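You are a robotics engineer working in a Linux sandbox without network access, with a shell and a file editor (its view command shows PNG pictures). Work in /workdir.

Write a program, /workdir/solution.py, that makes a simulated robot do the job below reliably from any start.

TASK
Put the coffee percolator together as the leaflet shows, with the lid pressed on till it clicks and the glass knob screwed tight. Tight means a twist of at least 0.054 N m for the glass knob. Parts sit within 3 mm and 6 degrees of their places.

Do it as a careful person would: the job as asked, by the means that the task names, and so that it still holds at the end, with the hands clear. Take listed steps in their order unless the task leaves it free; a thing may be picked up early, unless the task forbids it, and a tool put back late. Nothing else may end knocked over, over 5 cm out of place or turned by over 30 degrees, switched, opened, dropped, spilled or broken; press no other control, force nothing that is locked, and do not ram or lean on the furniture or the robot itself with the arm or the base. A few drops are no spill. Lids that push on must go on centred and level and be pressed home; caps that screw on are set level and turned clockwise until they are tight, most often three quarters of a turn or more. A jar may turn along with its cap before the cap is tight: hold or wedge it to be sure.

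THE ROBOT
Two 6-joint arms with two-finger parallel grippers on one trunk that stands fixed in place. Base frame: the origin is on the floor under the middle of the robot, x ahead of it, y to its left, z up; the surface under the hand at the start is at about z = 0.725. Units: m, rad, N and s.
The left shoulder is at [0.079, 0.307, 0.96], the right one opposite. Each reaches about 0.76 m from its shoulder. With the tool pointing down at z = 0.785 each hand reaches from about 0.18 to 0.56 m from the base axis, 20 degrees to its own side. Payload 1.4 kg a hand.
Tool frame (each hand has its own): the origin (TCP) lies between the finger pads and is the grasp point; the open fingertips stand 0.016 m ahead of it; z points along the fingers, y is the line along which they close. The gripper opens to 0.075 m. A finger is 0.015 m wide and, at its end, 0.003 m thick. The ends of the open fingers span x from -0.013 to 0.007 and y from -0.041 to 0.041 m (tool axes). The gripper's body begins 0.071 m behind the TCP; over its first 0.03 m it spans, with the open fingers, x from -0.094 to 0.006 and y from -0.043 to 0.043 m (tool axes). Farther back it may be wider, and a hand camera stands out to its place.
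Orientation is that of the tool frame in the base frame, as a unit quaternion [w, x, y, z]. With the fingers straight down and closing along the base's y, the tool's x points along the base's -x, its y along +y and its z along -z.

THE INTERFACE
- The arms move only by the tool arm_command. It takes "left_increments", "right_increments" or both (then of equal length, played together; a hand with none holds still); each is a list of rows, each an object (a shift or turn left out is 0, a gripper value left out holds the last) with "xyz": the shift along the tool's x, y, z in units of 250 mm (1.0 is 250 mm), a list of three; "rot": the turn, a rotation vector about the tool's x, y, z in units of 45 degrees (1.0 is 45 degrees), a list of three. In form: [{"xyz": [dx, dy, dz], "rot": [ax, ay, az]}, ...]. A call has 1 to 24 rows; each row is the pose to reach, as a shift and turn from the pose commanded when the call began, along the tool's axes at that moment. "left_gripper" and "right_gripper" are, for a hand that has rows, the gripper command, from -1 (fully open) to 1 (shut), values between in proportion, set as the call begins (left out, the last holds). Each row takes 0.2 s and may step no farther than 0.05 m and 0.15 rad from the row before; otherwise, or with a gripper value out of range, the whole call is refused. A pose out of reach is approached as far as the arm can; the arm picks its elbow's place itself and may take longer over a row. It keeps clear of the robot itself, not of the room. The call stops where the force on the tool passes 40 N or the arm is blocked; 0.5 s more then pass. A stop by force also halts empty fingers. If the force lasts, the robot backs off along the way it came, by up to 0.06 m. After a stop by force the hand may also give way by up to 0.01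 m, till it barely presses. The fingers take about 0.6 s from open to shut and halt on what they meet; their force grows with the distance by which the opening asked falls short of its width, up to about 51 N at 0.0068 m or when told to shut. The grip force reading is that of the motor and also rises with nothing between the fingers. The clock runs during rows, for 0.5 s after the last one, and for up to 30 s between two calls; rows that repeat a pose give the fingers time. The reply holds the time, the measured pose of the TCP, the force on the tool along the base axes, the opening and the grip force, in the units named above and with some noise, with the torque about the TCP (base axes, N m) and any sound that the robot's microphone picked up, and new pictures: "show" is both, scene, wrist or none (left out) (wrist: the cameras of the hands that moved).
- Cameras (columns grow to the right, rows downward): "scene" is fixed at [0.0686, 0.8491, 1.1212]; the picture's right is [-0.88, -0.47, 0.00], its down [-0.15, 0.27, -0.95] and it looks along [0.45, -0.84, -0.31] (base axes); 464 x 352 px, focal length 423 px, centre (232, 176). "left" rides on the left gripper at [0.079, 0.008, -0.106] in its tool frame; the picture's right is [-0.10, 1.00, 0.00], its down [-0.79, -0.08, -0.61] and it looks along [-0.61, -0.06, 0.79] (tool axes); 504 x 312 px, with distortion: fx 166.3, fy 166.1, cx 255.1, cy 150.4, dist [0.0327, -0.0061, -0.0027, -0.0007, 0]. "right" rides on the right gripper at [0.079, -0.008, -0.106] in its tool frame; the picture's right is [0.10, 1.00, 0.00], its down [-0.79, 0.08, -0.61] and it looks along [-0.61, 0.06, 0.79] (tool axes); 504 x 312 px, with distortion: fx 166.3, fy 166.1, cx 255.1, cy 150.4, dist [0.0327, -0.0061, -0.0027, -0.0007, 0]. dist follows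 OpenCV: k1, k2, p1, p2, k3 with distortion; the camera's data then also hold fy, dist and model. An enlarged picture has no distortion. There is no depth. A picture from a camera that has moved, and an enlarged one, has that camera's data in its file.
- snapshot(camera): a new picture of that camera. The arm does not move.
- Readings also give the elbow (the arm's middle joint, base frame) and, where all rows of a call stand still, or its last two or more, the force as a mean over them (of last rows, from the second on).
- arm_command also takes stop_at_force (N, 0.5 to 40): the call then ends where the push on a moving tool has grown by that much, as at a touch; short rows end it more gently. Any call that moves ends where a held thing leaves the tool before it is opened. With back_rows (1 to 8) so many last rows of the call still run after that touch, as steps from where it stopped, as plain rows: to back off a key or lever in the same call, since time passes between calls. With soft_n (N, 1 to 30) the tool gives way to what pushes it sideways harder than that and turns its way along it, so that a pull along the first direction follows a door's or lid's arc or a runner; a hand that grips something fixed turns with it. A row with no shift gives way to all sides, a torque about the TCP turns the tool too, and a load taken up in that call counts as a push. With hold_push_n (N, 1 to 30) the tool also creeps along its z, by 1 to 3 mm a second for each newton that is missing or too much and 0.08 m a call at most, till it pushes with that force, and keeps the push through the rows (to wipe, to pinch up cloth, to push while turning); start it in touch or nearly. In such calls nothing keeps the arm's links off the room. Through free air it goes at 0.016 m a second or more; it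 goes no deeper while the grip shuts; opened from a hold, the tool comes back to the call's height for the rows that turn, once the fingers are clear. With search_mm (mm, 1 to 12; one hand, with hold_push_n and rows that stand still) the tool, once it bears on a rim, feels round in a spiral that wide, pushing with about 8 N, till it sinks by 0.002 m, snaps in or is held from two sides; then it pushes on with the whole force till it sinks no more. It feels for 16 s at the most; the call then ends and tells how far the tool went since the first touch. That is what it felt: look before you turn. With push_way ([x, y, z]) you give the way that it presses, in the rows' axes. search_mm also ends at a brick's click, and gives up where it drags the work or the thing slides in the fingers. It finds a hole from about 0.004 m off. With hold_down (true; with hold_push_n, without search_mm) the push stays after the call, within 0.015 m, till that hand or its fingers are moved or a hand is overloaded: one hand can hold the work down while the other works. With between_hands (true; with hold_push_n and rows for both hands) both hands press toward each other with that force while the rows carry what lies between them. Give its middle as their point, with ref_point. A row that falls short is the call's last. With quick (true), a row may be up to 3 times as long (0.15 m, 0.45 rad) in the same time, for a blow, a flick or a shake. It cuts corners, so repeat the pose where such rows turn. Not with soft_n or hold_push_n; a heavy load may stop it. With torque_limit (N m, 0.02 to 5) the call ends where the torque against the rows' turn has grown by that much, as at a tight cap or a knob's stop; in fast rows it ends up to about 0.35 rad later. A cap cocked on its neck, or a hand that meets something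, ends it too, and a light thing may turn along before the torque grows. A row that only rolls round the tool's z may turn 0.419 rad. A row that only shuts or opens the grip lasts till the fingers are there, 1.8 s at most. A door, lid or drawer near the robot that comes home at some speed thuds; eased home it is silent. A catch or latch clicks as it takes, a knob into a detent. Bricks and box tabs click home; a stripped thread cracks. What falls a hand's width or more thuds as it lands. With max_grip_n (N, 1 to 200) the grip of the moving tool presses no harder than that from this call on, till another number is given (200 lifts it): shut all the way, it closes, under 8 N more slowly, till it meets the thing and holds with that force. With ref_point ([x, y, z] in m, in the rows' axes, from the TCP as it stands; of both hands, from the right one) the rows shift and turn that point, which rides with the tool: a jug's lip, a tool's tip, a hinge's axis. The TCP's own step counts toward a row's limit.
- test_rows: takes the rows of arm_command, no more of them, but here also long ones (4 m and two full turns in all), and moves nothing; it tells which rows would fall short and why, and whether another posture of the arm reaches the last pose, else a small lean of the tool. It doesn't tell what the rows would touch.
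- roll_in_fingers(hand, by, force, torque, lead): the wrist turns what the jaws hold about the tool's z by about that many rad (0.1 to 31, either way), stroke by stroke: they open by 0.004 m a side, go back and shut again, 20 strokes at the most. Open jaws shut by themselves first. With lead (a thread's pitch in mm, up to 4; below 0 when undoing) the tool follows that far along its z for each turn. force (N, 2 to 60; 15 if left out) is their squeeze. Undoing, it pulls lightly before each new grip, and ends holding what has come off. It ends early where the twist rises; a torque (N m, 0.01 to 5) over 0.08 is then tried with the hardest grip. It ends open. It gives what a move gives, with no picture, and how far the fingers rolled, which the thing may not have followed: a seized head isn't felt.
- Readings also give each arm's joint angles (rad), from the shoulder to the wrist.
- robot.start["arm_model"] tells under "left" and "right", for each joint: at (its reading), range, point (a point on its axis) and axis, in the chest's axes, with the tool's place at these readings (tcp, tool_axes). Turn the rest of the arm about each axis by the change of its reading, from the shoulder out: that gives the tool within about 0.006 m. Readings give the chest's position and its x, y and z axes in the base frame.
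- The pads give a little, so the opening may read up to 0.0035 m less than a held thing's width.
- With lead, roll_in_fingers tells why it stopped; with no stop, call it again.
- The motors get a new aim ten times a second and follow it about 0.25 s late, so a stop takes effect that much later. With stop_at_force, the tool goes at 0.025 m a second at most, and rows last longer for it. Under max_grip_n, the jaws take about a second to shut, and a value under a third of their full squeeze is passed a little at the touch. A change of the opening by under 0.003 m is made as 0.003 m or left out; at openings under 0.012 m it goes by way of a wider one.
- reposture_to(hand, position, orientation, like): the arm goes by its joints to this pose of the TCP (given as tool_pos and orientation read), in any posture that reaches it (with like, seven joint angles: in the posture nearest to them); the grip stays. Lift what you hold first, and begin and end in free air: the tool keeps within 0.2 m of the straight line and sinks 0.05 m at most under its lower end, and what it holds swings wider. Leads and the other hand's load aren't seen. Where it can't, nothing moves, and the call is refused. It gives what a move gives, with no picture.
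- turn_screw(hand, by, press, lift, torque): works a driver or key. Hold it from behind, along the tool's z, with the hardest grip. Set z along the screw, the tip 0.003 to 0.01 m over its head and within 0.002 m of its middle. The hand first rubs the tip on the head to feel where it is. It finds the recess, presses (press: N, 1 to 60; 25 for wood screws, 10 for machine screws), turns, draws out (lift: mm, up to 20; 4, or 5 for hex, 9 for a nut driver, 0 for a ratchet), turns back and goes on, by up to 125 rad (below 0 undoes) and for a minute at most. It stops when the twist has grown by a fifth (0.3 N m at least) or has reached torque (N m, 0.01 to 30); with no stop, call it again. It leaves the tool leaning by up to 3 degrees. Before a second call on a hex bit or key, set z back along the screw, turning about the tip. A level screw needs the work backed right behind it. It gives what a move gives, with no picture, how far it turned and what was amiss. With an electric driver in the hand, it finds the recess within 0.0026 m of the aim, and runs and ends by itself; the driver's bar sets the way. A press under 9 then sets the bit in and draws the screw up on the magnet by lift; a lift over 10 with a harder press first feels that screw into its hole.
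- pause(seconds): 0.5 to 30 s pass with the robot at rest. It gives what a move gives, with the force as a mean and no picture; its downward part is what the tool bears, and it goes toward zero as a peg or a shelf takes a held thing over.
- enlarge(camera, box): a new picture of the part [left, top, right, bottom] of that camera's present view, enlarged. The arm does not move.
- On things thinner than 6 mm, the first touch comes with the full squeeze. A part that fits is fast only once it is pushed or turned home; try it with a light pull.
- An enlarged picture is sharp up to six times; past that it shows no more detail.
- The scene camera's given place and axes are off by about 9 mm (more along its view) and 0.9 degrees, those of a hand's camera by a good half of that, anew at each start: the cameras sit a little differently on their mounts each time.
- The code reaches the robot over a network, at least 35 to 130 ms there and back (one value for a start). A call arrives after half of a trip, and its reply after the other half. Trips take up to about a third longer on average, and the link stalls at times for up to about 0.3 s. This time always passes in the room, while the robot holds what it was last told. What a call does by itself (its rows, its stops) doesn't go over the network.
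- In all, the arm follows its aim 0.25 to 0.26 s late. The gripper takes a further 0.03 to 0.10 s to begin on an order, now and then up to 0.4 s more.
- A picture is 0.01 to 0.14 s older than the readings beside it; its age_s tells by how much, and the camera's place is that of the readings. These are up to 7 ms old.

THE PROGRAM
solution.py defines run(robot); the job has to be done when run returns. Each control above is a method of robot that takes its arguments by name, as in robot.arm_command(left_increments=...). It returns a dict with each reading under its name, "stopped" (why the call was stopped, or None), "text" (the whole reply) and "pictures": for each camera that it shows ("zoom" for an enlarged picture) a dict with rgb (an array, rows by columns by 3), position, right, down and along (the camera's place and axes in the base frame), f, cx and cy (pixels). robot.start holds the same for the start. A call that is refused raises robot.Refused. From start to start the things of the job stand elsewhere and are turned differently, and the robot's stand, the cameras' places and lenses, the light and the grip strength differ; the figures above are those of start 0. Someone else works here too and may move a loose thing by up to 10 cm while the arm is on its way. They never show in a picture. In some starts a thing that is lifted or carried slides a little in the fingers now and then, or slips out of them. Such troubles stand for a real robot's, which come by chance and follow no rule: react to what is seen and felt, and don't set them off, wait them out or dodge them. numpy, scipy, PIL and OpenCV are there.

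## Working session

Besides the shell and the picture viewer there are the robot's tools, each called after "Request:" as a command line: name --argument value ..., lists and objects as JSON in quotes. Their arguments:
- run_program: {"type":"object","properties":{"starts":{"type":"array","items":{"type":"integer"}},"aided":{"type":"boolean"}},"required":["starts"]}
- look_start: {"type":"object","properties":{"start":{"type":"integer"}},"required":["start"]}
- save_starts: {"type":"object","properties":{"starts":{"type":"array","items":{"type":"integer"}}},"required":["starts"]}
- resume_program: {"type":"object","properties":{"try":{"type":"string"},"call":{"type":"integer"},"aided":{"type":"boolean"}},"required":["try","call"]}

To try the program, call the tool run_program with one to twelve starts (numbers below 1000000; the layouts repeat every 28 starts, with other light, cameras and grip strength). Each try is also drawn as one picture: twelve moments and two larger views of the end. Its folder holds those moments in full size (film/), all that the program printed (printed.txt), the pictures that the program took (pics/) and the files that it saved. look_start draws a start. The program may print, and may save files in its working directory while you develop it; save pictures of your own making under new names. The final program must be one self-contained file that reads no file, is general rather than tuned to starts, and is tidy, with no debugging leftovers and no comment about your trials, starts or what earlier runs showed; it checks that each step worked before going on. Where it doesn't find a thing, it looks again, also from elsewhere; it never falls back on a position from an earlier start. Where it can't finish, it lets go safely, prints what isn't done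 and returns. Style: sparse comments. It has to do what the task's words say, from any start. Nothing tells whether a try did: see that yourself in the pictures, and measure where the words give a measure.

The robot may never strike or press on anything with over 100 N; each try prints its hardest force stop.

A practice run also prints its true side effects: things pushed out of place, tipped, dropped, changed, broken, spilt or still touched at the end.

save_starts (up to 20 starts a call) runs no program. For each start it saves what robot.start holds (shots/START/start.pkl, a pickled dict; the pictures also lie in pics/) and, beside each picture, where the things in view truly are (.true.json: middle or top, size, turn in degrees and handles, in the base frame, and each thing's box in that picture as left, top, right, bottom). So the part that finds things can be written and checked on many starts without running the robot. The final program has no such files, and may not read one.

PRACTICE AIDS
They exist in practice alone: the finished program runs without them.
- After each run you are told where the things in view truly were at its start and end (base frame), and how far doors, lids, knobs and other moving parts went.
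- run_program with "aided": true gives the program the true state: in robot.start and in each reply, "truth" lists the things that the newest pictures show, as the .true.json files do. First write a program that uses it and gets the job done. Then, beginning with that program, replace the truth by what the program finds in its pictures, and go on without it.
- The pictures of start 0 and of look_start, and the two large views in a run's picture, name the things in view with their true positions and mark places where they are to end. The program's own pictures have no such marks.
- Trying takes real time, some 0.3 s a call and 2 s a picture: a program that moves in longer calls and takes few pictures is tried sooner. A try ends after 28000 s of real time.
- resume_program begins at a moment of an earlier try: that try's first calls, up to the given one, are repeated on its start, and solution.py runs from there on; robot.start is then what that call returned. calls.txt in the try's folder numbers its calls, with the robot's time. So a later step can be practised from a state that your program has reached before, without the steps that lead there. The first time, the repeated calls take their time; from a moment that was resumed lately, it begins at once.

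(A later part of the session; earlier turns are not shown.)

```bash
cd /workdir; cat src/f_find.py src/g_hands.py
```

```text
# ---------------------------------------------------------------- finding the parts

def plane_edges(grid, views, z):
    """The views' edge directions, laid onto a level plane."""
    total, count = 0, 10
    for view in views:
        rgb, seen = grid.lay(view, z)
        distance = norm(grid.points(z) - view.p)
        weight = seen * (distance < 0.55) / distance ** 2
        total = total + directions(cv2.GaussianBlur(log_tones(rgb), (0, 0), 1), 1) * weight[..., None]
        count = count + weight
    return (total / count[..., None]).astype(np.float32)


def align_arms(views, calibrations):
    """Turn both arms about their bases until they agree on the edges that lie between them."""
    grid, reach = Map((0.16, -0.28), (0.66, 0.28), 2 * MM), 20
    swings = np.array([np.cross(UP, [0.4, 0, 0] - SHOULDER[c.hand])[:2] for c in calibrations]).T * [-1, 1]
    for _ in range(2):
        fields = [plane_edges(grid, [v for v in views if v.calibration is c], TABLE + 4 * MM) for c in calibrations]
        first, second = (field - cv2.GaussianBlur(field, (0, 0), 5) for field in fields)
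        scores = cv2.matchTemplate(first, second[reach:-reach, reach:-reach], cv2.TM_CCORR)
        shift = (np.array(np.unravel_index(scores.argmax(), scores.shape)) - reach) * grid.step
        note('align', shift * 1000)
        for c, yaw in zip(calibrations, np.linalg.solve(swings, shift)):
            c.values[0] += yaw
        for view in views:
            view.place()


def rings(field, radius):
    """How well a circle of this radius (in cells) lies on edges."""
    y, x = np.mgrid[-32:33, -32:33]
    d = np.hypot(x, y) + 1e-6
    band = np.exp(-((d - radius) / 1.2) ** 2)
    band /= band.sum() * d * d
    return cv2.filter2D(field[..., 0], -1, band * (x * x - y * y)) + cv2.filter2D(field[..., 1], -1, band * 2 * x * y)


def excess(layer, core, surround):
    """How far each spot stands out over all that lies round it (sizes in cells)."""
    circle = cv2.circle(np.zeros((2 * surround + 1,) * 2, np.uint8), (surround, surround), surround, 1)
    return np.clip(cv2.GaussianBlur(layer, (0, 0), core) - cv2.dilate(cv2.blur(layer, (3, 3)), circle), 0, 0.3)


def spots(grid, views, sizes):
    """A map of clutter, and for each size a map of spots that are greyer, lighter or darker than their ground."""
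    totals, count = 0, 30
    for view in views:
        rgb, seen = grid.lay(view, TABLE + 0.017)
        distance = norm(grid.points(TABLE) - view.p)
        weight = cv2.erode(seen.astype(np.uint8), np.ones((9, 9), np.uint8)) * (distance < 0.55) / distance ** 4
        tones = log_tones(cv2.medianBlur(rgb, 5))
        odd, grey = tones - log_tones(cv2.medianBlur(rgb, 31)), tones.mean(2)
        layers = [np.minimum(np.ptp(odd, axis=2) + 0.3 * np.abs(odd.mean(2)), 0.2)]
        layers += [excess(-np.ptp(tones, axis=2), *size) + 0.3 * (excess(grey, *size) + excess(-grey, *size))
                   for size in sizes]
        totals, count = totals + weight * np.array(layers), count + weight
    return [cv2.GaussianBlur(total / count, (0, 0), 1.5) for total in totals]


def coils(grid, views):
    """A map of where enlarged pictures show a patch of fine stripes."""
    layer = 0
    for view in views:
        pixel = (view.p[2] - TABLE) / -view.R[2, 2] / view.f[0]
        solid = cv2.erode(view.with_texture(SPRING.texture / pixel).layers[..., 3], brush(6 * MM / pixel)) - 0.2
        layer = np.maximum(layer, sample(solid * (view.unblocked() > 0), view.project(grid.points(TABLE + 0.012))))
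    return layer


def likelihoods(world, views, enlarged):
    """A map for each part, in the order in which they are best told from the rest."""
    grid = world.table.map
    high, middle, low = (plane_edges(grid, views, TABLE + z) for z in (0.135, 0.045, 0.013))
    clutter, stem, knob, spring = spots(grid, views, [(4, 20), (3, 16), (1.5, 10)])
    fresh = np.maximum(excess(np.maximum(clutter - world.bare, 0), 1.5, 16) - 0.015, 0)
    world.bare = np.minimum(world.bare, cv2.dilate(clutter, np.ones((5, 5), np.uint8)))
    cells = MM / grid.step
    maps = {POT: rings(high, 46.6 * cells), BASKET: rings(middle, 35 * cells), LID: rings(low, 49.5 * cells),
            DISC: rings(low, 28.4 * cells) + rings(low, 12 * cells), PLATE: rings(low, 37.4 * cells),
            STEM: rings(low, 24 * cells) + 2 * stem, KNOB: knob, SPRING: spring + coils(grid, enlarged)}
    return {shape: (layer + fresh * (shape is world.wanted)) * world.odds(shape) for shape, layer in maps.items()}


def resting(lead, table):
    """The ways in which a part may rest near this lead, in families of like poses."""
    shape, centre = lead.shape, lead.p if lead.shape is STEM else lead.middle
    spot = np.r_[centre[:2], table.height(centre)]
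    if shape not in RESTS:
        propped = [Body(shape, spot + 2 * MM * UP, UP + 0.2 * level(way)) for way in np.arange(6) * np.pi / 3]
        return [[Body(shape, spot), *propped]]
    ways = np.radians({STEM: np.arange(0, 360, 6), SPRING: np.arange(0, 180, 15), KNOB: np.arange(0, 360, 20)}[shape])
    families = [[laid(shape, spot, way, tilt) for way in (ways if tilt % 180 else ways[:1])] for tilt in RESTS[shape]]
    return [[body.shifted((spot - body.p) * [1, 1, 0] * (shape is STEM)) for body in family] for family in families]


def best_views(views, point, count):
    def worth(view):
        uv = view.project(point + 0.03 * level(np.arange(4) * np.pi / 2))
        return (sample(view.unblocked(), uv[None], cv2.INTER_NEAREST) > 0).all() / norm(view.p - point)
    return sorted(views, key=worth)[-count:]


def find_leads(world, views, enlarged):
    """For each loose part, the bodies that may be it, likeliest first; the first goes into the world."""
    table, leads = world.table, {}
    points = table.map.points(TABLE).reshape(-1, 3)
    points[:, 2] = table.height(points)
    allowed = (table.top & (table.off_beakers > 0.02)).ravel()
    layers = {shape: np.where(allowed, layer.ravel(), -1)
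              for shape, layer in likelihoods(world, views, enlarged).items()
              if shape not in world.fitted}
    world.bodies = {shape: body for shape, body in world.bodies.items() if shape is POT or shape in world.fitted}
    shape = COVERED if LID in world.fitted else POT
    pots = [Body(shape, np.r_[points[k, :2], TABLE]) for k in peaks(layers.pop(POT), points, 0.025, 2)]
    pots = [locate([body], best_views(views, body.top, 4), Doubt(8 * MM, 0.1, 0.1 * MM)) for body in pots]
    pot = max(pots, key=lambda body: body.score)
    if POT in world.bodies:
        world.move_pot((pot.p - world.pot.p) * [1, 1, 0])
    else:
        world.bodies[POT] = Body(POT, np.r_[pot.p[:2], TABLE])
    for shape, scores in layers.items():
        free = np.all([norm((points - point)[:, :2]) > body.shape.radius + 8 * MM
                       for body in world.around(shape) for point in np.linspace(body.p, body.top, 6)], 0)
        found = peaks(np.where(free, scores, -1), points, 0.025, 6)
        if shape is KNOB and SPRING in layers:  # from afar these two look alike, so they are placed as a pair
            found.sort(key=lambda k: -scores[k] - layers[SPRING][free & (norm(points - points[k]) > 0.025)].max())
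        bodies = [Body(shape, points[k]) for k in found]
        if shape is SPRING:
            bodies.insert(1, Body(shape, world.bodies[KNOB].p))
        if shape is STEM:
            bodies = [locate(sum(resting(body, table), []), best_views(views, body.p, 2), Doubt(0.012, 3, 2 * MM),
                             world.around(shape)) for body in bodies]
            bodies.sort(key=lambda body: -body.score * table.map.pick(world.odds(shape), body.p) ** 0.5)
        leads[shape], world.bodies[shape] = bodies, bodies[0]
    return leads


# ---------------------------------------------------------------- handling

def bring(pose, here, there):
    """The tool pose that keeps the same hold on a body after it has gone from here to there."""
    R = swing(here.axis, there.axis)
    return Pose(there.p + R @ (pose.p - here.p), R @ pose.R)


def note(*words):
    pass


class Hands:
    """Finding, taking and putting down the loose parts."""

    def __init__(self, robot):
        self.rig = Rig(robot)
        self.left, self.right = self.arms = tuple(self.rig.arms.values())
        self.world = World()
        self.planner = Planner(self.world, self.rig.arms)
        self.leads, self.rounds = {}, 0

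    def photograph(self):
        """A round of pictures of the table, each round from slightly other places."""
        views, swerve = [], 7 * np.sin(2.2 * self.rounds)
        self.rounds += 1
        for reach, bearing, *rest in SURVEY:
            self.rig.move_both({arm: survey_pose(arm.hand, reach, bearing + swerve, *rest) for arm in self.arms})
            views += [arm.snapshot() for arm in self.arms]
        return views

    def calibrate(self):
        fingers = {arm: [] for arm in self.arms}
        for k, (place, gap) in enumerate(((6, 0.03), (0, 0.06), (2, 0.04), (7, 0.05))):
            self.rig.move_both({arm: survey_pose(arm.hand, *SURVEY[place]) for arm in self.arms})
            for arm in self.arms:
                arm.grip(gap)
                tips = np.array([[0, side * arm.gap() / 2, z] for side in (-1, 1) for z in (0.016, -0.005)])
                fingers[arm].append(arm.zoom(carried(arm.pose(), tips), 0.02))
                arm.grip(OPEN)
            if k and min([calibrate_mount(fingers[arm], arm.calibration) for arm in self.arms]) > 0.5:
                break
        views = []
        for _ in range(3):
            views += self.photograph()
            misfit = calibrate(views, [arm.calibration for arm in self.arms])
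            note('calibration', k, misfit)
            if misfit < 2.5 * MM:
                break
        align_arms(views, [arm.calibration for arm in self.arms])
        self.take_stock(views[-2 * len(SURVEY):])

    def scan(self, views):
        """Enlarged pictures of the table, patch by patch, each taken from where it was seen best."""
        table, first = self.world.table, 17 * self.rounds % 60
        patches = table.map.points(TABLE)[first::60, first::60].reshape(-1, 3)
        patches = patches[(table.map.pick(table.among_boards, patches) > -0.12)
                          & (table.map.pick(signed_distance(table.top), patches) > -25)]
        sources, enlarged = [best_views(views, patch, 1 + self.rounds % 2)[0] for patch in patches], []
        for view in dict.fromkeys(sources):
            arm = self.rig.arms[view.calibration.hand]
            self.rig.move_both({arm: view.tool})
            enlarged += [arm.zoom(patch, 0.072) for patch, source in zip(patches, sources) if source is view]
        return enlarged

    def take_stock(self, views, enlarged=()):
        self.world.table = Table(views)
        self.leads = find_leads(self.world, views, enlarged)
        self.world.find_handle(views)
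        note('stock', views)

    def look_around(self):
        for arm in self.arms:
            self.park(arm)
            arm.grip(OPEN)
        views = self.photograph()
        self.take_stock(views, self.scan(views) if self.world.wanted is SPRING else ())

    def travel(self, arm, goal, but=None):
        path = self.world.route(arm, goal, but)
        if not path:
            raise Trouble("there is no clear way for the hand")
        arm.follow(path + path[-1:])

    def park(self, arm):
        goal = survey_pose(arm.hand, *PARK)
        if norm(arm.pose().p - goal.p) > 0.03:
            self.travel(arm, goal)
        arm.move_on()

    def best_pose(self, arm, held, bodies, gap, back=0.04):
        options = [poses_for(held, body, 5 if body.lying else 15) for body in bodies]
        costs = [self.world.rate(arm, poses, gap, body, back=back) + angle(body.axis, bodies[0].axis) / 5
                 for poses, body in zip(options, bodies)]
        k, j = np.unravel_index(np.argmin(costs), np.shape(costs))
        if not np.isfinite(costs[k][j]):
            raise Trouble(f"there is no free pose for the {held.shape.name}")
        return Pose(options[k].p[j], options[k].R[j])

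    def ground(self, arm, view, seen, spot):
        """Set a fitted part down at this spot of the map, and the hand with it. The smaller the part, the less
        its distance is to be trusted: what it lacks in height is shared between that and the hand's height."""
        surface = self.world.table.rest(seen.shifted((spot - seen.middle) * [1, 1, 0]))
        if seen.shape in (SPRING, KNOB):
            if abs(seen.axis[2]) > 0.985:
                seen = seen.moved(about(seen.middle, rotvec(swing(seen.axis, np.sign(seen.axis[2]) * UP))))
            doubt = (seen.middle - view.p) * 0.3 * MM / seen.shape.radius
            seen = seen.shifted((surface - seen.lowest) * doubt * doubt[2] / (doubt[2] ** 2 + (3 * MM) ** 2))
        body = self.world.bodies[seen.shape] = seen.shifted(spot - seen.middle).set_on(surface)
        arm.correct(Pose(body.p - seen.p, np.eye(3)))
        return body

    def feel_table(self, arm):
        """Touch the table with the fingertips to learn how high the hand truly is."""
        arm.touch_down()
        middles, radii = hand_balls(arm.gap())
        points = carried(arm.pose(), middles)
        grounds = [self.world.table.height(points, room) for room in (-5 * MM, 5 * MM)]
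        error = min(((points[:, 2] - radii - ground).min() for ground in grounds), key=abs)
        note('felt', error * 1000)
        arm.correct(Pose(-np.clip(error, -9 * MM, 9 * MM) * UP, np.eye(3)))

    def examine(self, lead):
        """Look closely at a place where a part may be. Returns the best fit there."""
        shape, body, sights = lead.shape, lead, []
        self.world.bodies[shape] = lead
        for arm in self.arms:
            arm.move_on()
        looks = ((15, 0.0), (40, 0.8)) if shape in (SPRING, KNOB) or lead.lying else ((38, 0.0),)
        misses = sum(other.shape is shape and norm(other.middle - lead.middle) < 0.03 for other in self.world.missed)
        for k, (slant, turned) in enumerate(looks):
            points = {arm: self.world.viewpoint(arm, body.middle, 0.17 + shape.height / 2, slant, shape, turned=turned)
                      for arm in (self.arms if k == 0 else [arm])}
            arm = min(points, key=lambda arm: points[arm][1] - (1.5 + misses) * (arm is self.arms[misses % 2]))
            goal, cost = points[arm]
            self.park(arm.other)
            if not np.isfinite(cost) or not self.world.route(arm, goal):
                return Body(shape, lead.p, lead.axis)
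            self.travel(arm, goal)
            arm.grip(OPEN)
            families = resting(body, self.world.table)
            view = arm.zoom(body.hull(), 0.06 if shape is STEM and lead.lying and not k else 0.028)
            doubt = Doubt(0.008 if k else 0.017, 7, max(4 * MM, shape.radius / 4), 2)
            fits = [locate(family, [view], doubt, self.world.around(shape)) for family in families]
            sights.append((view, fits))
            scores = np.mean([[fit.score for fit in fits] for _, fits in sights], 0)
            view, body = max(((view, fits[scores.argmax()]) for view, fits in sights), key=lambda sight: sight[1].score)
            note('examine', arm.hand, view, body, lead, np.round([fit.score for fit in fits], 2))
        body.score = scores.max()
        large = [other for other in self.world.around(shape) if other.shape not in RESTS]
        if any(norm((other.middle - body.middle)[:2]) < other.shape.radius for other in large):
            body.score *= 0.7
        if body.score < SEEN:
            return body
        offset = self.world.table.offset(view, body.middle, [body, *self.world.around(shape)])
        note('offset', offset * 1000, self.world.table.map.pick(self.world.table.on_board, body.middle + offset) * 1000)
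        return self.ground(arm, view, body, body.middle + offset)

    def inspect(self, shape, count):
        """Find a part at one of its likeliest places."""
        fits = []
        for lead in self.leads[shape][:count + 2 * (shape in RESTS)]:
            fits.append(self.examine(lead))
            if fits[-1].score > (0.55 if shape is KNOB else 0.62):
                break
            self.world.missed.append(lead)
        body = self.world.bodies[shape] = max(fits, key=lambda fit: fit.score - 0.03 * fits.index(fit))
        if body.score < SEEN:
            raise Trouble(f"the {shape.name} is not where it was seen")
        if shape is SPRING and norm((body.middle - self.world.bodies[KNOB].middle)[:2]) < 0.02:
            self.leads[KNOB].pop(0)
            self.world.bodies[KNOB] = self.leads[KNOB][0]
        return body

    def pick(self, arm, body, grip, lean):
        shape = body.shape
        in_pot = self.world.in_pot(body.middle)
        held, gap = holding(shape, grip, lean), opening(shape, grip)
        pose = self.best_pose(arm, held, [body], gap)
        away = UP if in_pot else retreat(pose)
        self.park(arm.other)
        self.travel(arm, shifted(pose, 0.045 * away))
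        arm.grip(gap)
        for back, shift in ((0.045, 0.018), (0.015, 4 * MM)):
            if shape is SPRING and back < 0.04 and not in_pot:
                arm.move(shifted(pose, (body.lowest + 8 * MM - (pose.p + pose.R @ TIP)[2]) * UP), 6 * MM)
                self.feel_table(arm)
            arm.settle(shifted(pose, back * away), 1.5 * MM)
            view = arm.zoom(body.hull(), 1.3 * shift)
            doubt = Doubt(shift, 7 if 20 < body.tilt < 170 else 3, 2 * MM + shift / 4, 2)
            greater = doubt._replace(off_shift=2 * MM + 0.6 * shift)
            seen = follow_up(body, [view], doubt, greater, self.world.around(shape))
            note('sight', arm.hand, view, seen, body)
            if seen.score < SEEN - 0.05 or norm((seen.middle - body.middle)[:2]) > 0.02:
                raise Trouble(f"the {shape.name} is not where it was seen")
            seen = seen if in_pot else self.ground(arm, view, seen, body.middle)
            pose, body = bring(pose, body, seen), seen
        arm.settle(pose, 0.8 * MM, 4 * MM)
        arm.grip(0)
        note('gripped', arm.gap() * 1000, (arm.pose().p - pose.p) * 1000)
        if abs(arm.gap() - shape.grips[grip, 1] + MM) > 3 * MM:
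            self.planner.misses.append((arm.hand, grip, lean))
            raise Trouble(f"the grip on the {shape.name} missed")
        self.planner.misses, self.world.squeeze = [], 0.0
        arm.held, arm.taken = held.shifted((pose.p - arm.pose().p) @ pose.R * [1, 0, 1]), body
        self.world.bodies.pop(shape, None)
        self.raise_load(arm)

    def raise_load(self, arm):
        """Lift the held part off the table or out of the pot, and measure it."""
        if not self.world.in_pot(arm.load().middle):
            self.lift(arm, arm.pose())
            return self.check_hold(arm)
        for _ in range(2):
            rise = (self.world.pot.p - arm.load().p)[2] + STAGE[arm.held.shape]
            arm.move(shifted(arm.pose(), max(rise, 0) * UP), 8 * MM)
            self.check_hold(arm)

    def check_hold(self, arm, views=None):
        """Measure how the part lies in the fingers; it may have slid down or swung."""
        shape, hull = arm.held.shape, arm.load().hull()
        if arm.gap() < 4 * MM:
            raise Trouble(f"the {shape.name} slipped out of the fingers")
        views = views or [arm.zoom(np.vstack([hull, hull - 0.01 * UP]), 8 * MM)]
        tool, others = views[0].tool, self.world.around(shape)
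        guess = between_pads(arm.held).moved(tool)
        tip, hinge = tool.p + tool.R @ TIP, tool.R[:, 1]
        body = follow_up(guess, views, Doubt(0.8 * MM, 0.5, 0.5 * MM, 1, hinge), Doubt(4 * MM, 6, MM, 2, hinge), others)
        if body.score < 0.62:
            down = hinge * hinge[2] - UP
            overlap = np.clip(guess.hull()[:, 2].max() - tip[2], MM, 0.03)
            slid = [guess.shifted(d * down) for d in np.arange(0, overlap, 6 * MM)]
            swung = [guess.moved(about(tip, hinge * np.radians(a))) for a in range(-40, 41, 10) if a]
            other = locate(slid + swung, views, Doubt(5 * MM, 6, MM, 2, hinge), others)
            body = other if other.score > body.score + 0.08 else body
        note('held', arm.hand, views, body, guess)
        if body.score < 0.3:
            raise Trouble(f"the {shape.name} is not in the fingers as it was")
        arm.held = body.moved(invert(tool))

    def release(self, arm):
        body, pose = arm.load(), arm.pose()
        arm.held = None
        self.world.bodies[body.shape] = body
        self.withdraw(arm, pose)

    def withdraw(self, arm, pose):
        """Open the fingers a little and lift the hand clear."""
        arm.grip(min(arm.gap() + 0.009, OPEN))
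        self.lift(arm, pose)

    def lift(self, arm, pose):
        if self.world.in_pot(pose.p):
            arm.move(shifted(pose, max(self.world.pot.p[2] + 0.2 - pose.p[2], 0.03) * UP), 8 * MM)
        elif pose.p[2] < TABLE + 0.17:
            arm.move(shifted(pose, 0.04 * retreat(pose)), 8 * MM)

    def put_down(self, arm, place):
        shape = place.shape
        self.planner.shunned.append(place.middle)
        arm.move_on()
        slopes = np.tan(np.radians(np.arange(5, SLACK.get(shape, 0) + 6, 5)))
        leaning = [Body(shape, place.p, place.axis + slope * place.R @ level(way)).set_on(place.lowest)
                   for slope in slopes for way in np.arange(12) * np.pi / 6]
        pose = self.best_pose(arm, arm.held, [place] + leaning, arm.gap() + 0.009)
        goal = arm.held.moved(pose)
        self.park(arm.other)
        self.travel(arm, shifted(pose, 0.04 * retreat(pose)))
        self.check_hold(arm)
        pose = bring(pose, arm.held.moved(pose), goal)
        arm.settle(shifted(pose, 13 * MM * UP), 2 * MM, 8 * MM)
        arm.touch_down()
        note('put down', (arm.pose().p - pose.p) * 1000)
        self.release(arm)
        self.world.bodies[shape], self.leads[shape] = place, [place]
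        self.planner.shunned.pop()

    def move_aside(self, shape):
        plan = self.planner.plan(self.inspect(shape, 1))
        if not plan:
            raise Trouble(f"the {shape.name} is in the way")
        body, arm, grip, lean, place = plan
        note('aside', shape.name, arm.hand, grip, lean)
        self.planner.shunned.append(body.middle)
        self.pick(arm, body, grip, lean)
        self.put_down(arm, place or self.planner.way_out(arm))

    def fetch(self, shape, count):
        """Get a part into the left hand, held the way it goes in."""
        self.world.squeeze = 0.0
        body = self.inspect(shape, count)
        for _ in range(8):
            plan = self.planner.plan(body)
            if plan:
                body, arm, grip, lean, place = plan
                note('plan', arm.hand, grip, lean, place and (place.p.round(3), place.axis.round(2)))
                self.pick(arm, body, grip, lean)
                if not place:
                    return
                self.put_down(arm, place)
            else:
                blocker, self.leads[shape] = self.planner.blocker(body), [body]
                if blocker:
                    self.move_aside(blocker)
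                elif self.world.squeeze < 0.01:
                    self.world.squeeze += 4 * MM
                else:
                    break
            body = self.inspect(shape, 1)
        raise Trouble(f"there is no way to bring the {shape.name} to the pot")

    def empty_hands(self):
        """Set down what is still held, and lift the hands clear."""
        for arm in self.arms:
            if arm.held and arm.gap() > 4 * MM:
                self.raise_load(arm)
                self.put_down(arm, self.planner.way_out(arm))
            else:
                arm.held = None
                self.withdraw(arm, arm.pose())
```

```bash
cd /workdir; cat src/e_world.py src/i_run.py
```

```text
# ---------------------------------------------------------------- the table top

def signed_distance(mask):
    mask = mask.astype(np.uint8)
    return cv2.distanceTransform(mask, cv2.DIST_L2, 5) - cv2.distanceTransform(1 - mask, cv2.DIST_L2, 5)


def blobs(mask, least):
    count, labels, stats, _ = cv2.connectedComponentsWithStats(mask.astype(np.uint8))
    return [labels == k for k in np.argsort(-stats[1:, 4]) + 1 if stats[k, 4] >= least]


def opened(mask, size):
    return cv2.morphologyEx(mask.astype(np.uint8), cv2.MORPH_OPEN, brush(size)) > 0


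def board_coloured(tones):
    return np.minimum(tones[..., 1], tones[..., 2]) - tones[..., 0] > 0.12


class Table:
    """What lies on the table, seen from above."""

    def __init__(self, views):
        self.map = Map((0.16, -0.56), (0.94, 0.72), 2 * MM)
        self.tones, self.seen = self.map.mosaic(views)
        self.tones = cv2.GaussianBlur(self.tones, (0, 0), 1)
        red, green, blue = np.moveaxis(self.tones, 2, 0)
        bright = green > np.median(green[self.seen]) - 0.7
        boards = np.zeros(red.shape, np.uint8)
        for blob in blobs(opened(board_coloured(self.tones) & bright, 7), 4000):
            corners = cv2.boxPoints(cv2.minAreaRect(cv2.findNonZero(blob.astype(np.uint8))))
            cv2.fillConvexPoly(boards, np.round(corners).astype(np.int32), 1)
        self.on_board = signed_distance(opened(boards, 13)) * self.map.step
        beakers = opened((green - blue > 0.75) | ((green - blue > 0.2) & (green - red > 0.12)), 9)
        self.beakers = beakers & (self.on_board < -0.02) & (self.map.xy[..., 1] < -0.25)
        self.off_beakers = -signed_distance(self.beakers) * self.map.step
        cv2.fillConvexPoly(boards, cv2.convexHull(cv2.findNonZero(boards)), 1)
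        self.among_boards = signed_distance(boards) * self.map.step
        looks = np.dstack([red - green, green - blue, 0.3 * green])
        unlike_wood = looks - np.median(looks[self.seen & (np.abs(self.among_boards + 0.03) < 0.02)], 0)
        top = blobs(opened((norm(unlike_wood) < 0.13) & self.seen, 5) | (self.among_boards > -6 * MM), 0)[0]
        self.top = np.logical_or.accumulate(np.logical_or.accumulate(top)[:, ::-1], 1)[:, ::-1] & self.seen
        pale = (cv2.blur(unlike_wood[..., :2].sum(2), (9, 9)) < -0.12) & bright & self.top
        detail = np.abs(cv2.blur(green, (3, 3)) - cv2.blur(green, (13, 13)))
        drawn = cv2.blur(detail * opened(pale, 15), (41, 41)) > 0.015
        behind = (self.map.xy > [0.56, -0.26]).all(2) & (self.among_boards < -0.02)
        self.leaflet = opened(np.logical_or.accumulate(opened(pale & drawn & behind, 25)), 59)
        self.leaflet_top = self.leaflet * (TABLE + 1.4 * self.map.step * np.cumsum(self.leaflet, 0))  # it leans back

    def height(self, points, room=0.0):
        return np.where(self.map.pick(self.on_board, points) > -room, BOARD, TABLE)

    def offset(self, view, point, bodies):
        """The shift that brings the boards, as a close view shows them near this point, onto the map."""
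        patch = Map(point[:2] - 0.05, point[:2] + 0.05, 2 * MM)
        mask, uv = view.unblocked(), view.project(patch.points(BOARD))
        for body in bodies:
            cv2.fillConvexPoly(mask, cv2.convexHull(view.project(body.hull()).astype(np.int32)), 0)
        seen = sample(mask, uv, cv2.INTER_NEAREST) > 0
        shifts = lattice([0.026, 0.026, 0], MM * 2)
        mapped = self.map.pick(self.on_board, patch.points(BOARD)[seen] + shifts[:, None]) > 0
        wrong = mapped != board_coloured(sample(view.tones(2), uv))[seen]
        return shifts[np.argmin(wrong.sum(1) + (norm(shifts) / (3 * MM)) ** 2)]

    def rest(self, body):
        """The height of what this body rests on."""
        inside = self.map.pick(self.on_board, body.middle)
        if body.shape is STEM and body.lying:
            return float(self.height(body.p))
        if abs(inside) > body.shape.radius + 4 * MM or (abs(inside) > 4 * MM and not 6 < body.tilt < 45):
            return BOARD if inside > 0 else TABLE
        return TABLE if 6 < body.tilt < 45 or body.lowest < (TABLE + BOARD) / 2 else BOARD

    def clearance(self, points, radii):
        """How far these balls are from the table and what stands fixed near it, and how far from the boards."""
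        over_beakers = np.maximum(self.map.pick(self.off_beakers, points), points[..., 2] - TABLE - 0.095)
        over_boards = np.maximum(points[..., 2] - BOARD, -self.map.pick(self.on_board, points) - MM)
        return np.min([points[..., 2] - TABLE, over_beakers, off_robot(points)], 0) - radii, over_boards - radii


def off_robot(points):
    """How far these points are from the arms' bases and from the shelf that bears them."""
    x, y, z = np.moveaxis(points, -1, 0)
    off_bases = np.hypot(x - SHOULDER["left"][0], np.abs(y) - SHOULDER["left"][1]) - 0.05
    return np.minimum(np.maximum(x - 0.175, z - 0.86), off_bases)


def hand_balls(gap):
    """Balls that cover the hand: their middles in the tool frame, and their radii."""
    balls = [(-0.044, 0, -0.18, 0.045), (-0.044, 0, -0.25, 0.045), (0.04, 0, -0.125, 0.025)]
    balls += [(0.097, y, -0.128, 0.022) for y in (-0.008, 0.008)]
    balls += [(x, y, z, 0.028) for x in (-0.068, -0.02) for y in (-0.022, 0.022) for z in (-0.09, -0.13)]
    for z in MM * np.array([16, 12, 7, 0, -8, -17, -28, -40, -52]):
        far, near, thick = (np.interp(-z, -FINGER[:, 0], FINGER[:, k]) for k in (1, 2, 3))
        r = thick / 2
        for x in np.linspace(far + r, near - r, int((near - far) / (thick + 3 * MM)) + 2):
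            balls += [(x, side * (gap / 2 + r), min(z, TIP[2] - r), r) for side in (-1, 1)]
    balls = np.array(balls)
    return balls[:, :3], balls[:, 3]


def gap_to(body, points, radii):
    return (body.distance(points) - radii).min(-1)


class World:
    """Where things are, and which poses of a hand are free."""

    def __init__(self):
        self.table = None
        self.bodies = {}
        self.fitted = []
        self.bare = np.float32(1)  # the least clutter yet seen at each place
        self.missed = []  # where parts were looked for in vain
        self.squeeze = 0.0  # how much of its ample berth a hand gives up to reach a part that is hemmed in
        self.fittings = np.zeros((0, 4))  # balls on the pot's handle and spout, about its foot

    @property
    def pot(self):
        return self.bodies[POT]

    @property
    def wanted(self):
        return next((shape for shape in PARTS if shape not in self.fitted), None)

    def move_pot(self, by):
        for shape in {POT, *self.fitted} & set(self.bodies):
            self.bodies[shape] = self.bodies[shape].shifted(by)

    def in_pot(self, point):
        return norm((point - self.pot.p)[:2]) < POT.radius

    def odds(self, shape):
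        """A map of how likely a place is for this part, whatever the pictures show there."""
        table = self.table
        odds = np.interp(table.among_boards, [-0.26, -0.14, -0.04], [0.1, 0.6, 1]) * (1 - 0.9 * table.leaflet)
        for lead in self.missed:
            odds[norm(table.map.xy - lead.middle[:2]) < 0.025] *= 0.6 if lead.shape is shape else 1
        return odds

    def find_handle(self, views):
        """The handle is the dark bar that stands off the pot; the spout is opposite."""
        ways = np.radians(np.arange(0, 360, 4))
        points = self.pot.p + level(ways)[:, None] * HANDLE[:, :1] + UP * HANDLE[:, 1:]
        total = count = 0
        for view in views:
            uv = view.project(points)
            rays = points[:, :, None] + unit(view.p - points)[:, :, None] * np.arange(0, 0.15, 0.01)[:, None]
            seen = sample(view.unblocked(), uv, cv2.INTER_NEAREST) > 0
            seen &= (Body(COVERED, self.pot.p).distance(rays) > 0).all(2)
            total = total + seen * (sample(view.tones(1), uv).max(2) - np.median(view.tones(1)))
            count = count + seen
        way = ways[np.argmin(total.sum(1) / (count.sum(1) + 3))]
        self.fittings = np.array([[*(r * level(way) + z * UP), 0.013] for r, z in (*HANDLE, *SPOUT)])
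        return way

    def seat(self, shape, over=0.0):
        return Body(shape, self.pot.at(SEAT[shape] + over))

    def around(self, shape):
        return [body for other, body in self.bodies.items() if other is not shape]

    def clearance(self, arm, points, radii, but=None, both=True):
        """For each set of balls, how far it stays from all things above the table."""
        free = np.full(points.shape[:-2], 0.1)
        for body in self.around(but):
            near = norm(points - body.middle).min(-1) < body.shape.radius + body.shape.height / 2 + 0.08
            if near.any():
                free[near] = np.minimum(free[near], gap_to(body, points[near], radii))
        balls = self.fittings + np.r_[self.pot.p, 0] if POT in self.bodies else []
        if both:
            coarse = np.array([[-0.01, 0, -0.025], [-0.03, 0, -0.1], [0.08, 0, -0.125], [-0.044, 0, -0.22]])
            balls = [*balls, *np.c_[carried(arm.other.pose(), coarse), [0.05, 0.075, 0.04, 0.06]]]
        for *middle, radius in balls:
            free = np.minimum(free, (norm(points - middle) - radii).min(-1) - radius)
        return free

    def rate(self, arm, poses, gap, body=None, least=5 * MM, back=0.04):
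        """The cost of each pose, infinite where the hand can't be or get to; body is the part between its fingers."""
        away = shifted(poses, back * retreat(poses))
        q = arm.calibration.joints(poses)
        margin = np.minimum(joint_margin(q), joint_margin(arm.calibration.joints(away)))
        cost = 0.25 * q[:, 5] ** 2 + 1.5 * (q[:, 4] - np.pi / 2) ** 2 + 3 * np.maximum(0.3 - margin, 0)
        cost += 100 * np.maximum(1 - q[:, 2], 0) ** 2
        if body:
            cost += 40 * poses.R[:, 2, 1] ** 2 * body.lying + 8 * np.maximum(poses.R[:, 2, 2] + 0.85, 0)
            cost += 30 * np.maximum(poses.R[:, 2, 2] + 0.78, 0) * (body.shape is SPRING)  # hard to range end-on
        cost[(margin < 0.03) | (poses.R[:, 2, 2] > -0.2)] = np.inf
        middles, radii = hand_balls(gap)
        ample = radii + 0.3 * np.maximum(radii - 3 * MM, 0)  # the bulky parts lie far from what is aimed at
        for stage in ("table", "part", "things"):
            open_ = np.isfinite(cost)
            points = carried(Pose(poses.p[open_], poses.R[open_]), middles)
            if not open_.any():
                break
            if stage == "table":
                free, off_boards = np.min(self.table.clearance(points, ample), -1)
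                in_leaflet = (self.table.map.pick(self.table.leaflet_top, points) + radii - points[..., 2]).max(-1)
                cost[open_] += np.where((free < MM) | (off_boards < -4 * MM), np.inf, 0)
                cost[open_] += 1500 * np.maximum(1.5 * MM - off_boards, 0) + 100 * np.maximum(in_leaflet, 0)
            elif stage == "part" and body and not arm.held:
                cost[open_] += np.where(gap_to(body, points, radii) < 0.7 * MM, np.inf, 0)
            elif stage == "things":
                free = self.clearance(arm, points, radii, body and body.shape, both=False)
                cost[open_] += np.where(free < least - self.squeeze, np.inf, 100 * np.maximum(4 * least - free, 0))
                if back and not self.in_pot(body.middle):
                    free = [self.clearance(arm, points + rise * UP, ample, body.shape, both=False)
                            for rise in (0, 0.05)]
                    cost[open_] += 400 * np.maximum(0.012 - np.minimum(*free), 0)
        return cost

    def route(self, arm, goal, but=None):
        """Joint angles that lead clear of everything to this pose, or None."""
        middles, radii = hand_balls(arm.gap())
        if arm.held:
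            extra = np.vstack([arm.held.hull()[::2], np.linspace(arm.held.p, arm.held.top, 12)])
            middles, radii = np.vstack([middles, extra]), np.r_[radii, np.full(len(extra), 3 * MM)]

        def free(path):
            poses = [compose(arm.calibration.local, forward(arm.hand, q + arm.calibration.error(q))) for q in path]
            points = carried(Pose(np.array([p.p for p in poses]), np.array([p.R for p in poses])), middles)
            return np.minimum(self.clearance(arm, points, radii, but),
                              np.min(self.table.clearance(points, radii), (0, -1)))

        def raised(pose, berth):
            steps, aside = [[arm.calibration.joints(pose)]], berth * unit((pose.p - self.pot.p) * [1, 1, 0])
            for rise in (0.03, 0.07, 0.12, 0.17, 0.23):
                inward = np.arange(0, 0.25, 0.01)[:, None] * -level(heading(arm.hand, pose.p))
                q = arm.calibration.joints(Pose(pose.p + rise * UP + aside + inward,
                                                np.tile(pose.R, (len(inward), 1, 1))))
                if (joint_margin(q) > 0.04).any():
                    steps.append(steps[-1] + [q[np.argmax(joint_margin(q) > 0.04)]])
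            return steps

        ends = free([arm.calibration.joints(pose) for pose in (arm.pose(), goal)])
        best, best_slack = None, -np.inf
        ways = [sorted((up + down[::-1] for up in raised(arm.pose(), a) for down in raised(goal, b)), key=len)
                for a, b in ((0, 0), (0, 0.03), (0.03, 0), (0.04, 0.04))]
        for stops in sum(ways, []):
            path = [q for a, b in zip(stops, stops[1:]) for q in arm.joint_path(a, b)]
            fine = np.vstack([np.linspace(a, b, 3, endpoint=False) for a, b in zip(stops[:1] + path, path)])
            moved = [np.abs(fine - end).max(1) for end in (stops[0], stops[-1])]
            need = np.minimum(0.02, np.minimum(*(end - 2 * MM + 0.03 * d for end, d in zip(ends, moved))))
            slack = (free(fine) - need).min()
            if slack > best_slack:
                best, best_slack = path, slack
            if slack >= 0:
                break
        return best if best_slack > -8 * MM else None

    def viewpoint(self, arm, point, distance, slant, but=None, ahead=(10, 16, 22), turned=0.0):
        """A pose whose camera sees this point from about this distance and angle to the vertical, and its cost."""
        ways, pitches, aheads = combinations(np.radians(np.arange(-100, 101, 20)), np.arange(-10, 61, 5), ahead)
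        R = tool_axes(heading(arm.hand, point) + ways, pitches)
        rays = R[..., 2] * np.cos(np.radians(aheads))[:, None] - R[..., 0] * np.sin(np.radians(aheads))[:, None]
        poses = Pose(point - distance * rays - R @ arm.calibration.mount().p, R)
        cost = self.rate(arm, poses, OPEN, least=0.02, back=0)
        cost += ((pitches + aheads - slant) / 12) ** 2 + 0.5 * (ways - turned) ** 2
        sight = point - rays[:, None] * np.linspace(0.03, distance, 30)[:, None]
        cost += 20 * (self.clearance(arm, sight, 0.0, but, both=False) < 0.012) * (but is not POT)
        k = np.argmin(cost)
        return Pose(poses.p[k], poses.R[k]), cost[k]


def retreat(pose):
    return unit(UP - 0.6 * pose.R[..., 2])


# ---------------------------------------------------------------- choosing grips and regrips

LEANS = np.arange(-180, 180, 5)


def axes_about(axis, y):
    x = unit(np.cross(y, axis))
    return np.stack([x, np.cross(axis, x), axis], -1)


def holding(shape, grip, lean):
    """The part in the tool frame when it is taken at this grip, the tool leaning so from the part's axis."""
    height, _, depth = shape.grips[grip]
    height, axis = (shape.height / 2, np.eye(3)[1]) if height < 0 else (height, tool_axes(0.0, lean)[2])
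    return Body(shape, TIP + [1.3 * MM - 0.25 * depth, 0, -depth] - height * axis, axis)


def endwise(held):
    return abs(held.axis[1]) > 0.7


def between_pads(held):
    """The held part set square between the pads."""
    axis = unit(held.axis * ([0, 1, 0] if endwise(held) else [1, 0, 1]))
    return Body(held.shape, held.middle * [1, 0, 1] - axis * held.shape.height / 2, axis)


def poses_for(held, body, step=15):
    """The tool poses, all round the body's axis, that bring what is held to it."""
    side = np.cross(UP, body.axis) if norm(body.axis[:2]) > 1e-6 else np.array([0, 1.0, 0])
    spins = turn(np.outer(np.radians(np.arange(0, 360, step)), UP))
    R = axes_about(body.axis, side) @ spins @ axes_about(held.axis, np.eye(3)[0 if endwise(held) else 1]).T
    return Pose(body.p - R @ held.p, R)


def opening(shape, grip):
    return shape.grips[grip, 1] + 0.014


class Planner:
    """Finds the cheapest chain of grips and put-downs that ends with the left hand ready to fit a part."""

    def __init__(self, world, arms):
        self.world, self.arms = world, arms
        self.shunned = []  # where a put-down went wrong
        self.misses = []  # the hands, grips and leans that have missed the part in work

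    def costs(self, arm, body, back=0.04, step=15):
        """For each grip and lean, the cost of the best way to hold this body."""
        shape = body.shape
        costs = np.full((len(shape.grips), len(LEANS)), np.inf)
        for grip, (height, _, _) in enumerate(shape.grips):
            leans = LEANS[:1] if height < 0 else LEANS
            options = [poses_for(holding(shape, grip, lean), body, step) for lean in leans]
            poses = Pose(*(np.concatenate(column) for column in zip(*options)))
            cost = self.world.rate(arm, poses, opening(shape, grip), body, back=back)
            costs[grip, :len(leans)] = cost.reshape(len(leans), -1).min(1) + 0.5 * grip + REGRIP * (height < 0)
        return costs

    def fitting_costs(self, shape):
        arm = self.arms["left"]
        costs = self.costs(arm, self.world.seat(shape, STAGE[shape] - SEAT[shape]), back=0.0)
        costs[1 if shape is STEM else 2:] = np.inf
        return costs + np.where(np.abs(LEANS - 22) < 20, ((LEANS - 20) / 5) ** 2, np.inf)

    def spots(self, shape, lying):
        """Free flat places for a put-down, the handiest first."""
        table = self.world.table
        points = table.map.points(TABLE)[::8, ::8].reshape(-1, 3)
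        points[:, 2] = table.height(points)
        size = shape.radius + 0.012
        points = points[table.map.pick(np.minimum(table.among_boards, np.abs(table.on_board)), points) > size]
        columns = points[:, None] + [[0, 0, 0.005], [0, 0, 0.1]]
        free = self.world.clearance(self.arms["left"], columns, 0.0, shape, both=False)
        reach = [norm((points - SHOULDER[hand])[:, :2]) for hand in HANDS]
        cost = 30 * np.maximum(shape.radius + 0.07 - free, 0)
        cost += 8 * np.maximum(reach[0] - 0.42, 0) + 10 * np.maximum(0.3 - reach[0], 0)
        cost += 8 * np.maximum(reach[1] - 0.48, 0) * (shape is not STEM) + 15 * np.maximum(0.35 - points[:, 0], 0)
        cost += 1e3 * (free < shape.radius + 0.02) + sum(2 * (norm(points - spot) < 0.05) for spot in self.shunned)
        return [points[k] for k in peaks(-cost, points, 0.06, 3 if lying else 5) if cost[k] < 1e3]

    def rests(self, shape, lying):
        if not lying:
            return [Body(shape, spot) for spot in self.spots(shape, lying)]
        bodies = []
        for spot in self.spots(shape, lying):
            for way in np.radians(np.arange(0, 360, 30)):
                body = laid(shape, spot, way, 98 if shape is STEM else 90)
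                body = body.set_on(self.world.table.height(body.p))
                line = np.linspace(body.p, body.top, 12)
                free = self.world.clearance(self.arms["left"], line[None], shape.radius, shape, both=False)[0]
                if free > 0.02 and self.world.table.map.pick(self.world.table.among_boards, line).min() > 0.01:
                    bodies.append(body)
        return bodies

    def plan(self, body):
        """The arm, grip and lean to take this body with and where to put it down (None: fit it now), or None."""
        shape = body.shape
        ends = [body, flipped(body)] if shape is SPRING and body.lying else [body]
        goal = {"left": self.fitting_costs(shape), "right": np.inf}
        places = list(ends)
        tables = [{hand: self.costs(arm, end, step=5 if end.lying else 15) for hand, arm in self.arms.items()}
                  for end in ends]
        for hand, grip, lean in self.misses:
            for table in tables:
                table[hand][grip, np.abs(LEANS - lean) <= 5] += 2.5
        for lying in (None, False, True):
            if lying is not None:
                rests = self.rests(shape, lying)
                places += rests
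                tables += [{hand: self.costs(arm, rest) for hand, arm in self.arms.items()} for rest in rests]
            slack = SLACK.get(shape, 0) // 5
            loose = [{hand: np.min([np.roll(c, k, 1) + abs(k) for k in range(-slack, slack + 1)], 0)
                      for hand, c in t.items()} for t in tables]
            rest_cost = np.array([np.min(t["left"] + goal["left"]) for t in tables])
            for _ in range(3):
                later = list(zip(loose, rest_cost))[len(ends):]
                onward = {hand: np.min([t[hand] + c + REGRIP for t, c in later] or [np.inf], 0) for hand in HANDS}
                by_regrip = [min(np.min(t[hand] + onward[hand]) for hand in HANDS) for t in tables]
                rest_cost = np.minimum(rest_cost, by_regrip)
            if rest_cost[:len(ends)].min() < (REGRIP if lying is None else 4 * REGRIP if not lying else np.inf):
                break
        else:
            return None
        first = int(np.argmin(rest_cost[:len(ends)]))
        options = [(tables[first]["left"] + goal["left"], "left", None)]
        options += [(tables[first][hand] + loose[k][hand] + rest_cost[k] + REGRIP, hand, places[k])
                    for k in range(len(ends), len(places)) for hand in HANDS]
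        cost, hand, place = min(options, key=lambda option: option[0].min())
        grip, lean = np.unravel_index(cost.argmin(), cost.shape)
        return ends[first], self.arms[hand], grip, LEANS[lean], place

    def blocker(self, body):
        """The loose part that keeps the hands from this body, or None."""
        world, kept = self.world, dict(self.world.bodies)
        loose = [other for other in world.around(body.shape) if other.shape not in (POT, *world.fitted)]
        try:
            for other in sorted(loose, key=lambda other: norm(other.middle - body.middle))[:4]:
                del world.bodies[other.shape]
                if self.plan(body):
                    return other.shape
        finally:
            world.bodies = kept
        return None

    def way_out(self, arm):
        """A place where this hand can put down what it holds: upright if that can be, at worst where it was taken."""
        shape = arm.held.shape
        for lying in (False, True):
            for place in self.rests(shape, lying):
                if np.isfinite(self.world.rate(arm, poses_for(arm.held, place), arm.gap() + 0.009, place)).any():
                    return place
        return arm.taken


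REGRIP = 6.0


def flipped(body):
    return Body(body.shape, body.top, -body.axis, body.score)


def laid(shape, middle, way, tilt):
    """A part at rest over this spot, its top tilted this way."""
    axis = np.sin(np.radians(tilt)) * level(way) + np.cos(np.radians(tilt)) * UP
    return Body(shape, middle - axis * shape.height / 2, axis).set_on(middle[2])

    def persist(self, step, *arguments):
        """Try a step until it works, taking stock after each failure."""
        for attempt in range(9):
            try:
                if attempt:
                    self.empty_hands()
                    self.look_around()
                return step(*arguments, attempt)
            except Exception as trouble:
                note('TROUBLE', trouble)
                print(f"A step did not work: {trouble}.")
                last = trouble
        raise last

    def assemble(self):
        self.calibrate()
        for shape in PARTS[:-1]:
            note('=====', shape.name)
            self.persist(self.install, shape)
            print(f"The {shape.name} is in its place.")
            note('fitted', shape)
        note('=====', 'knob')
        self.persist(self.screw_knob)

    def stand_back(self):
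        """Set down what is still held, or else just let it go, and bring both hands clear."""
        with suppress(Exception):
            self.empty_hands()
        for arm in self.arms:
            with suppress(Exception):
                if arm.held:
                    arm.touch_down()
                    self.release(arm)
                self.park(arm)
            with suppress(Exception):
                arm.grip(OPEN)

    def undone(self):
        steps = [f"fitting the {shape.name}" for shape in PARTS if shape not in self.world.fitted]
        return steps + ["screwing the knob tight"] * (not self.tight)


def run(robot):
    job = Job(robot)
    try:
        job.assemble()
    except Exception as trouble:
        print(f"Stopped: {trouble}. Not done: {', '.join(job.undone())}.")
    else:
        print("The percolator is put together: the lid is pressed home and the knob is tight.")
    job.stand_back()
```

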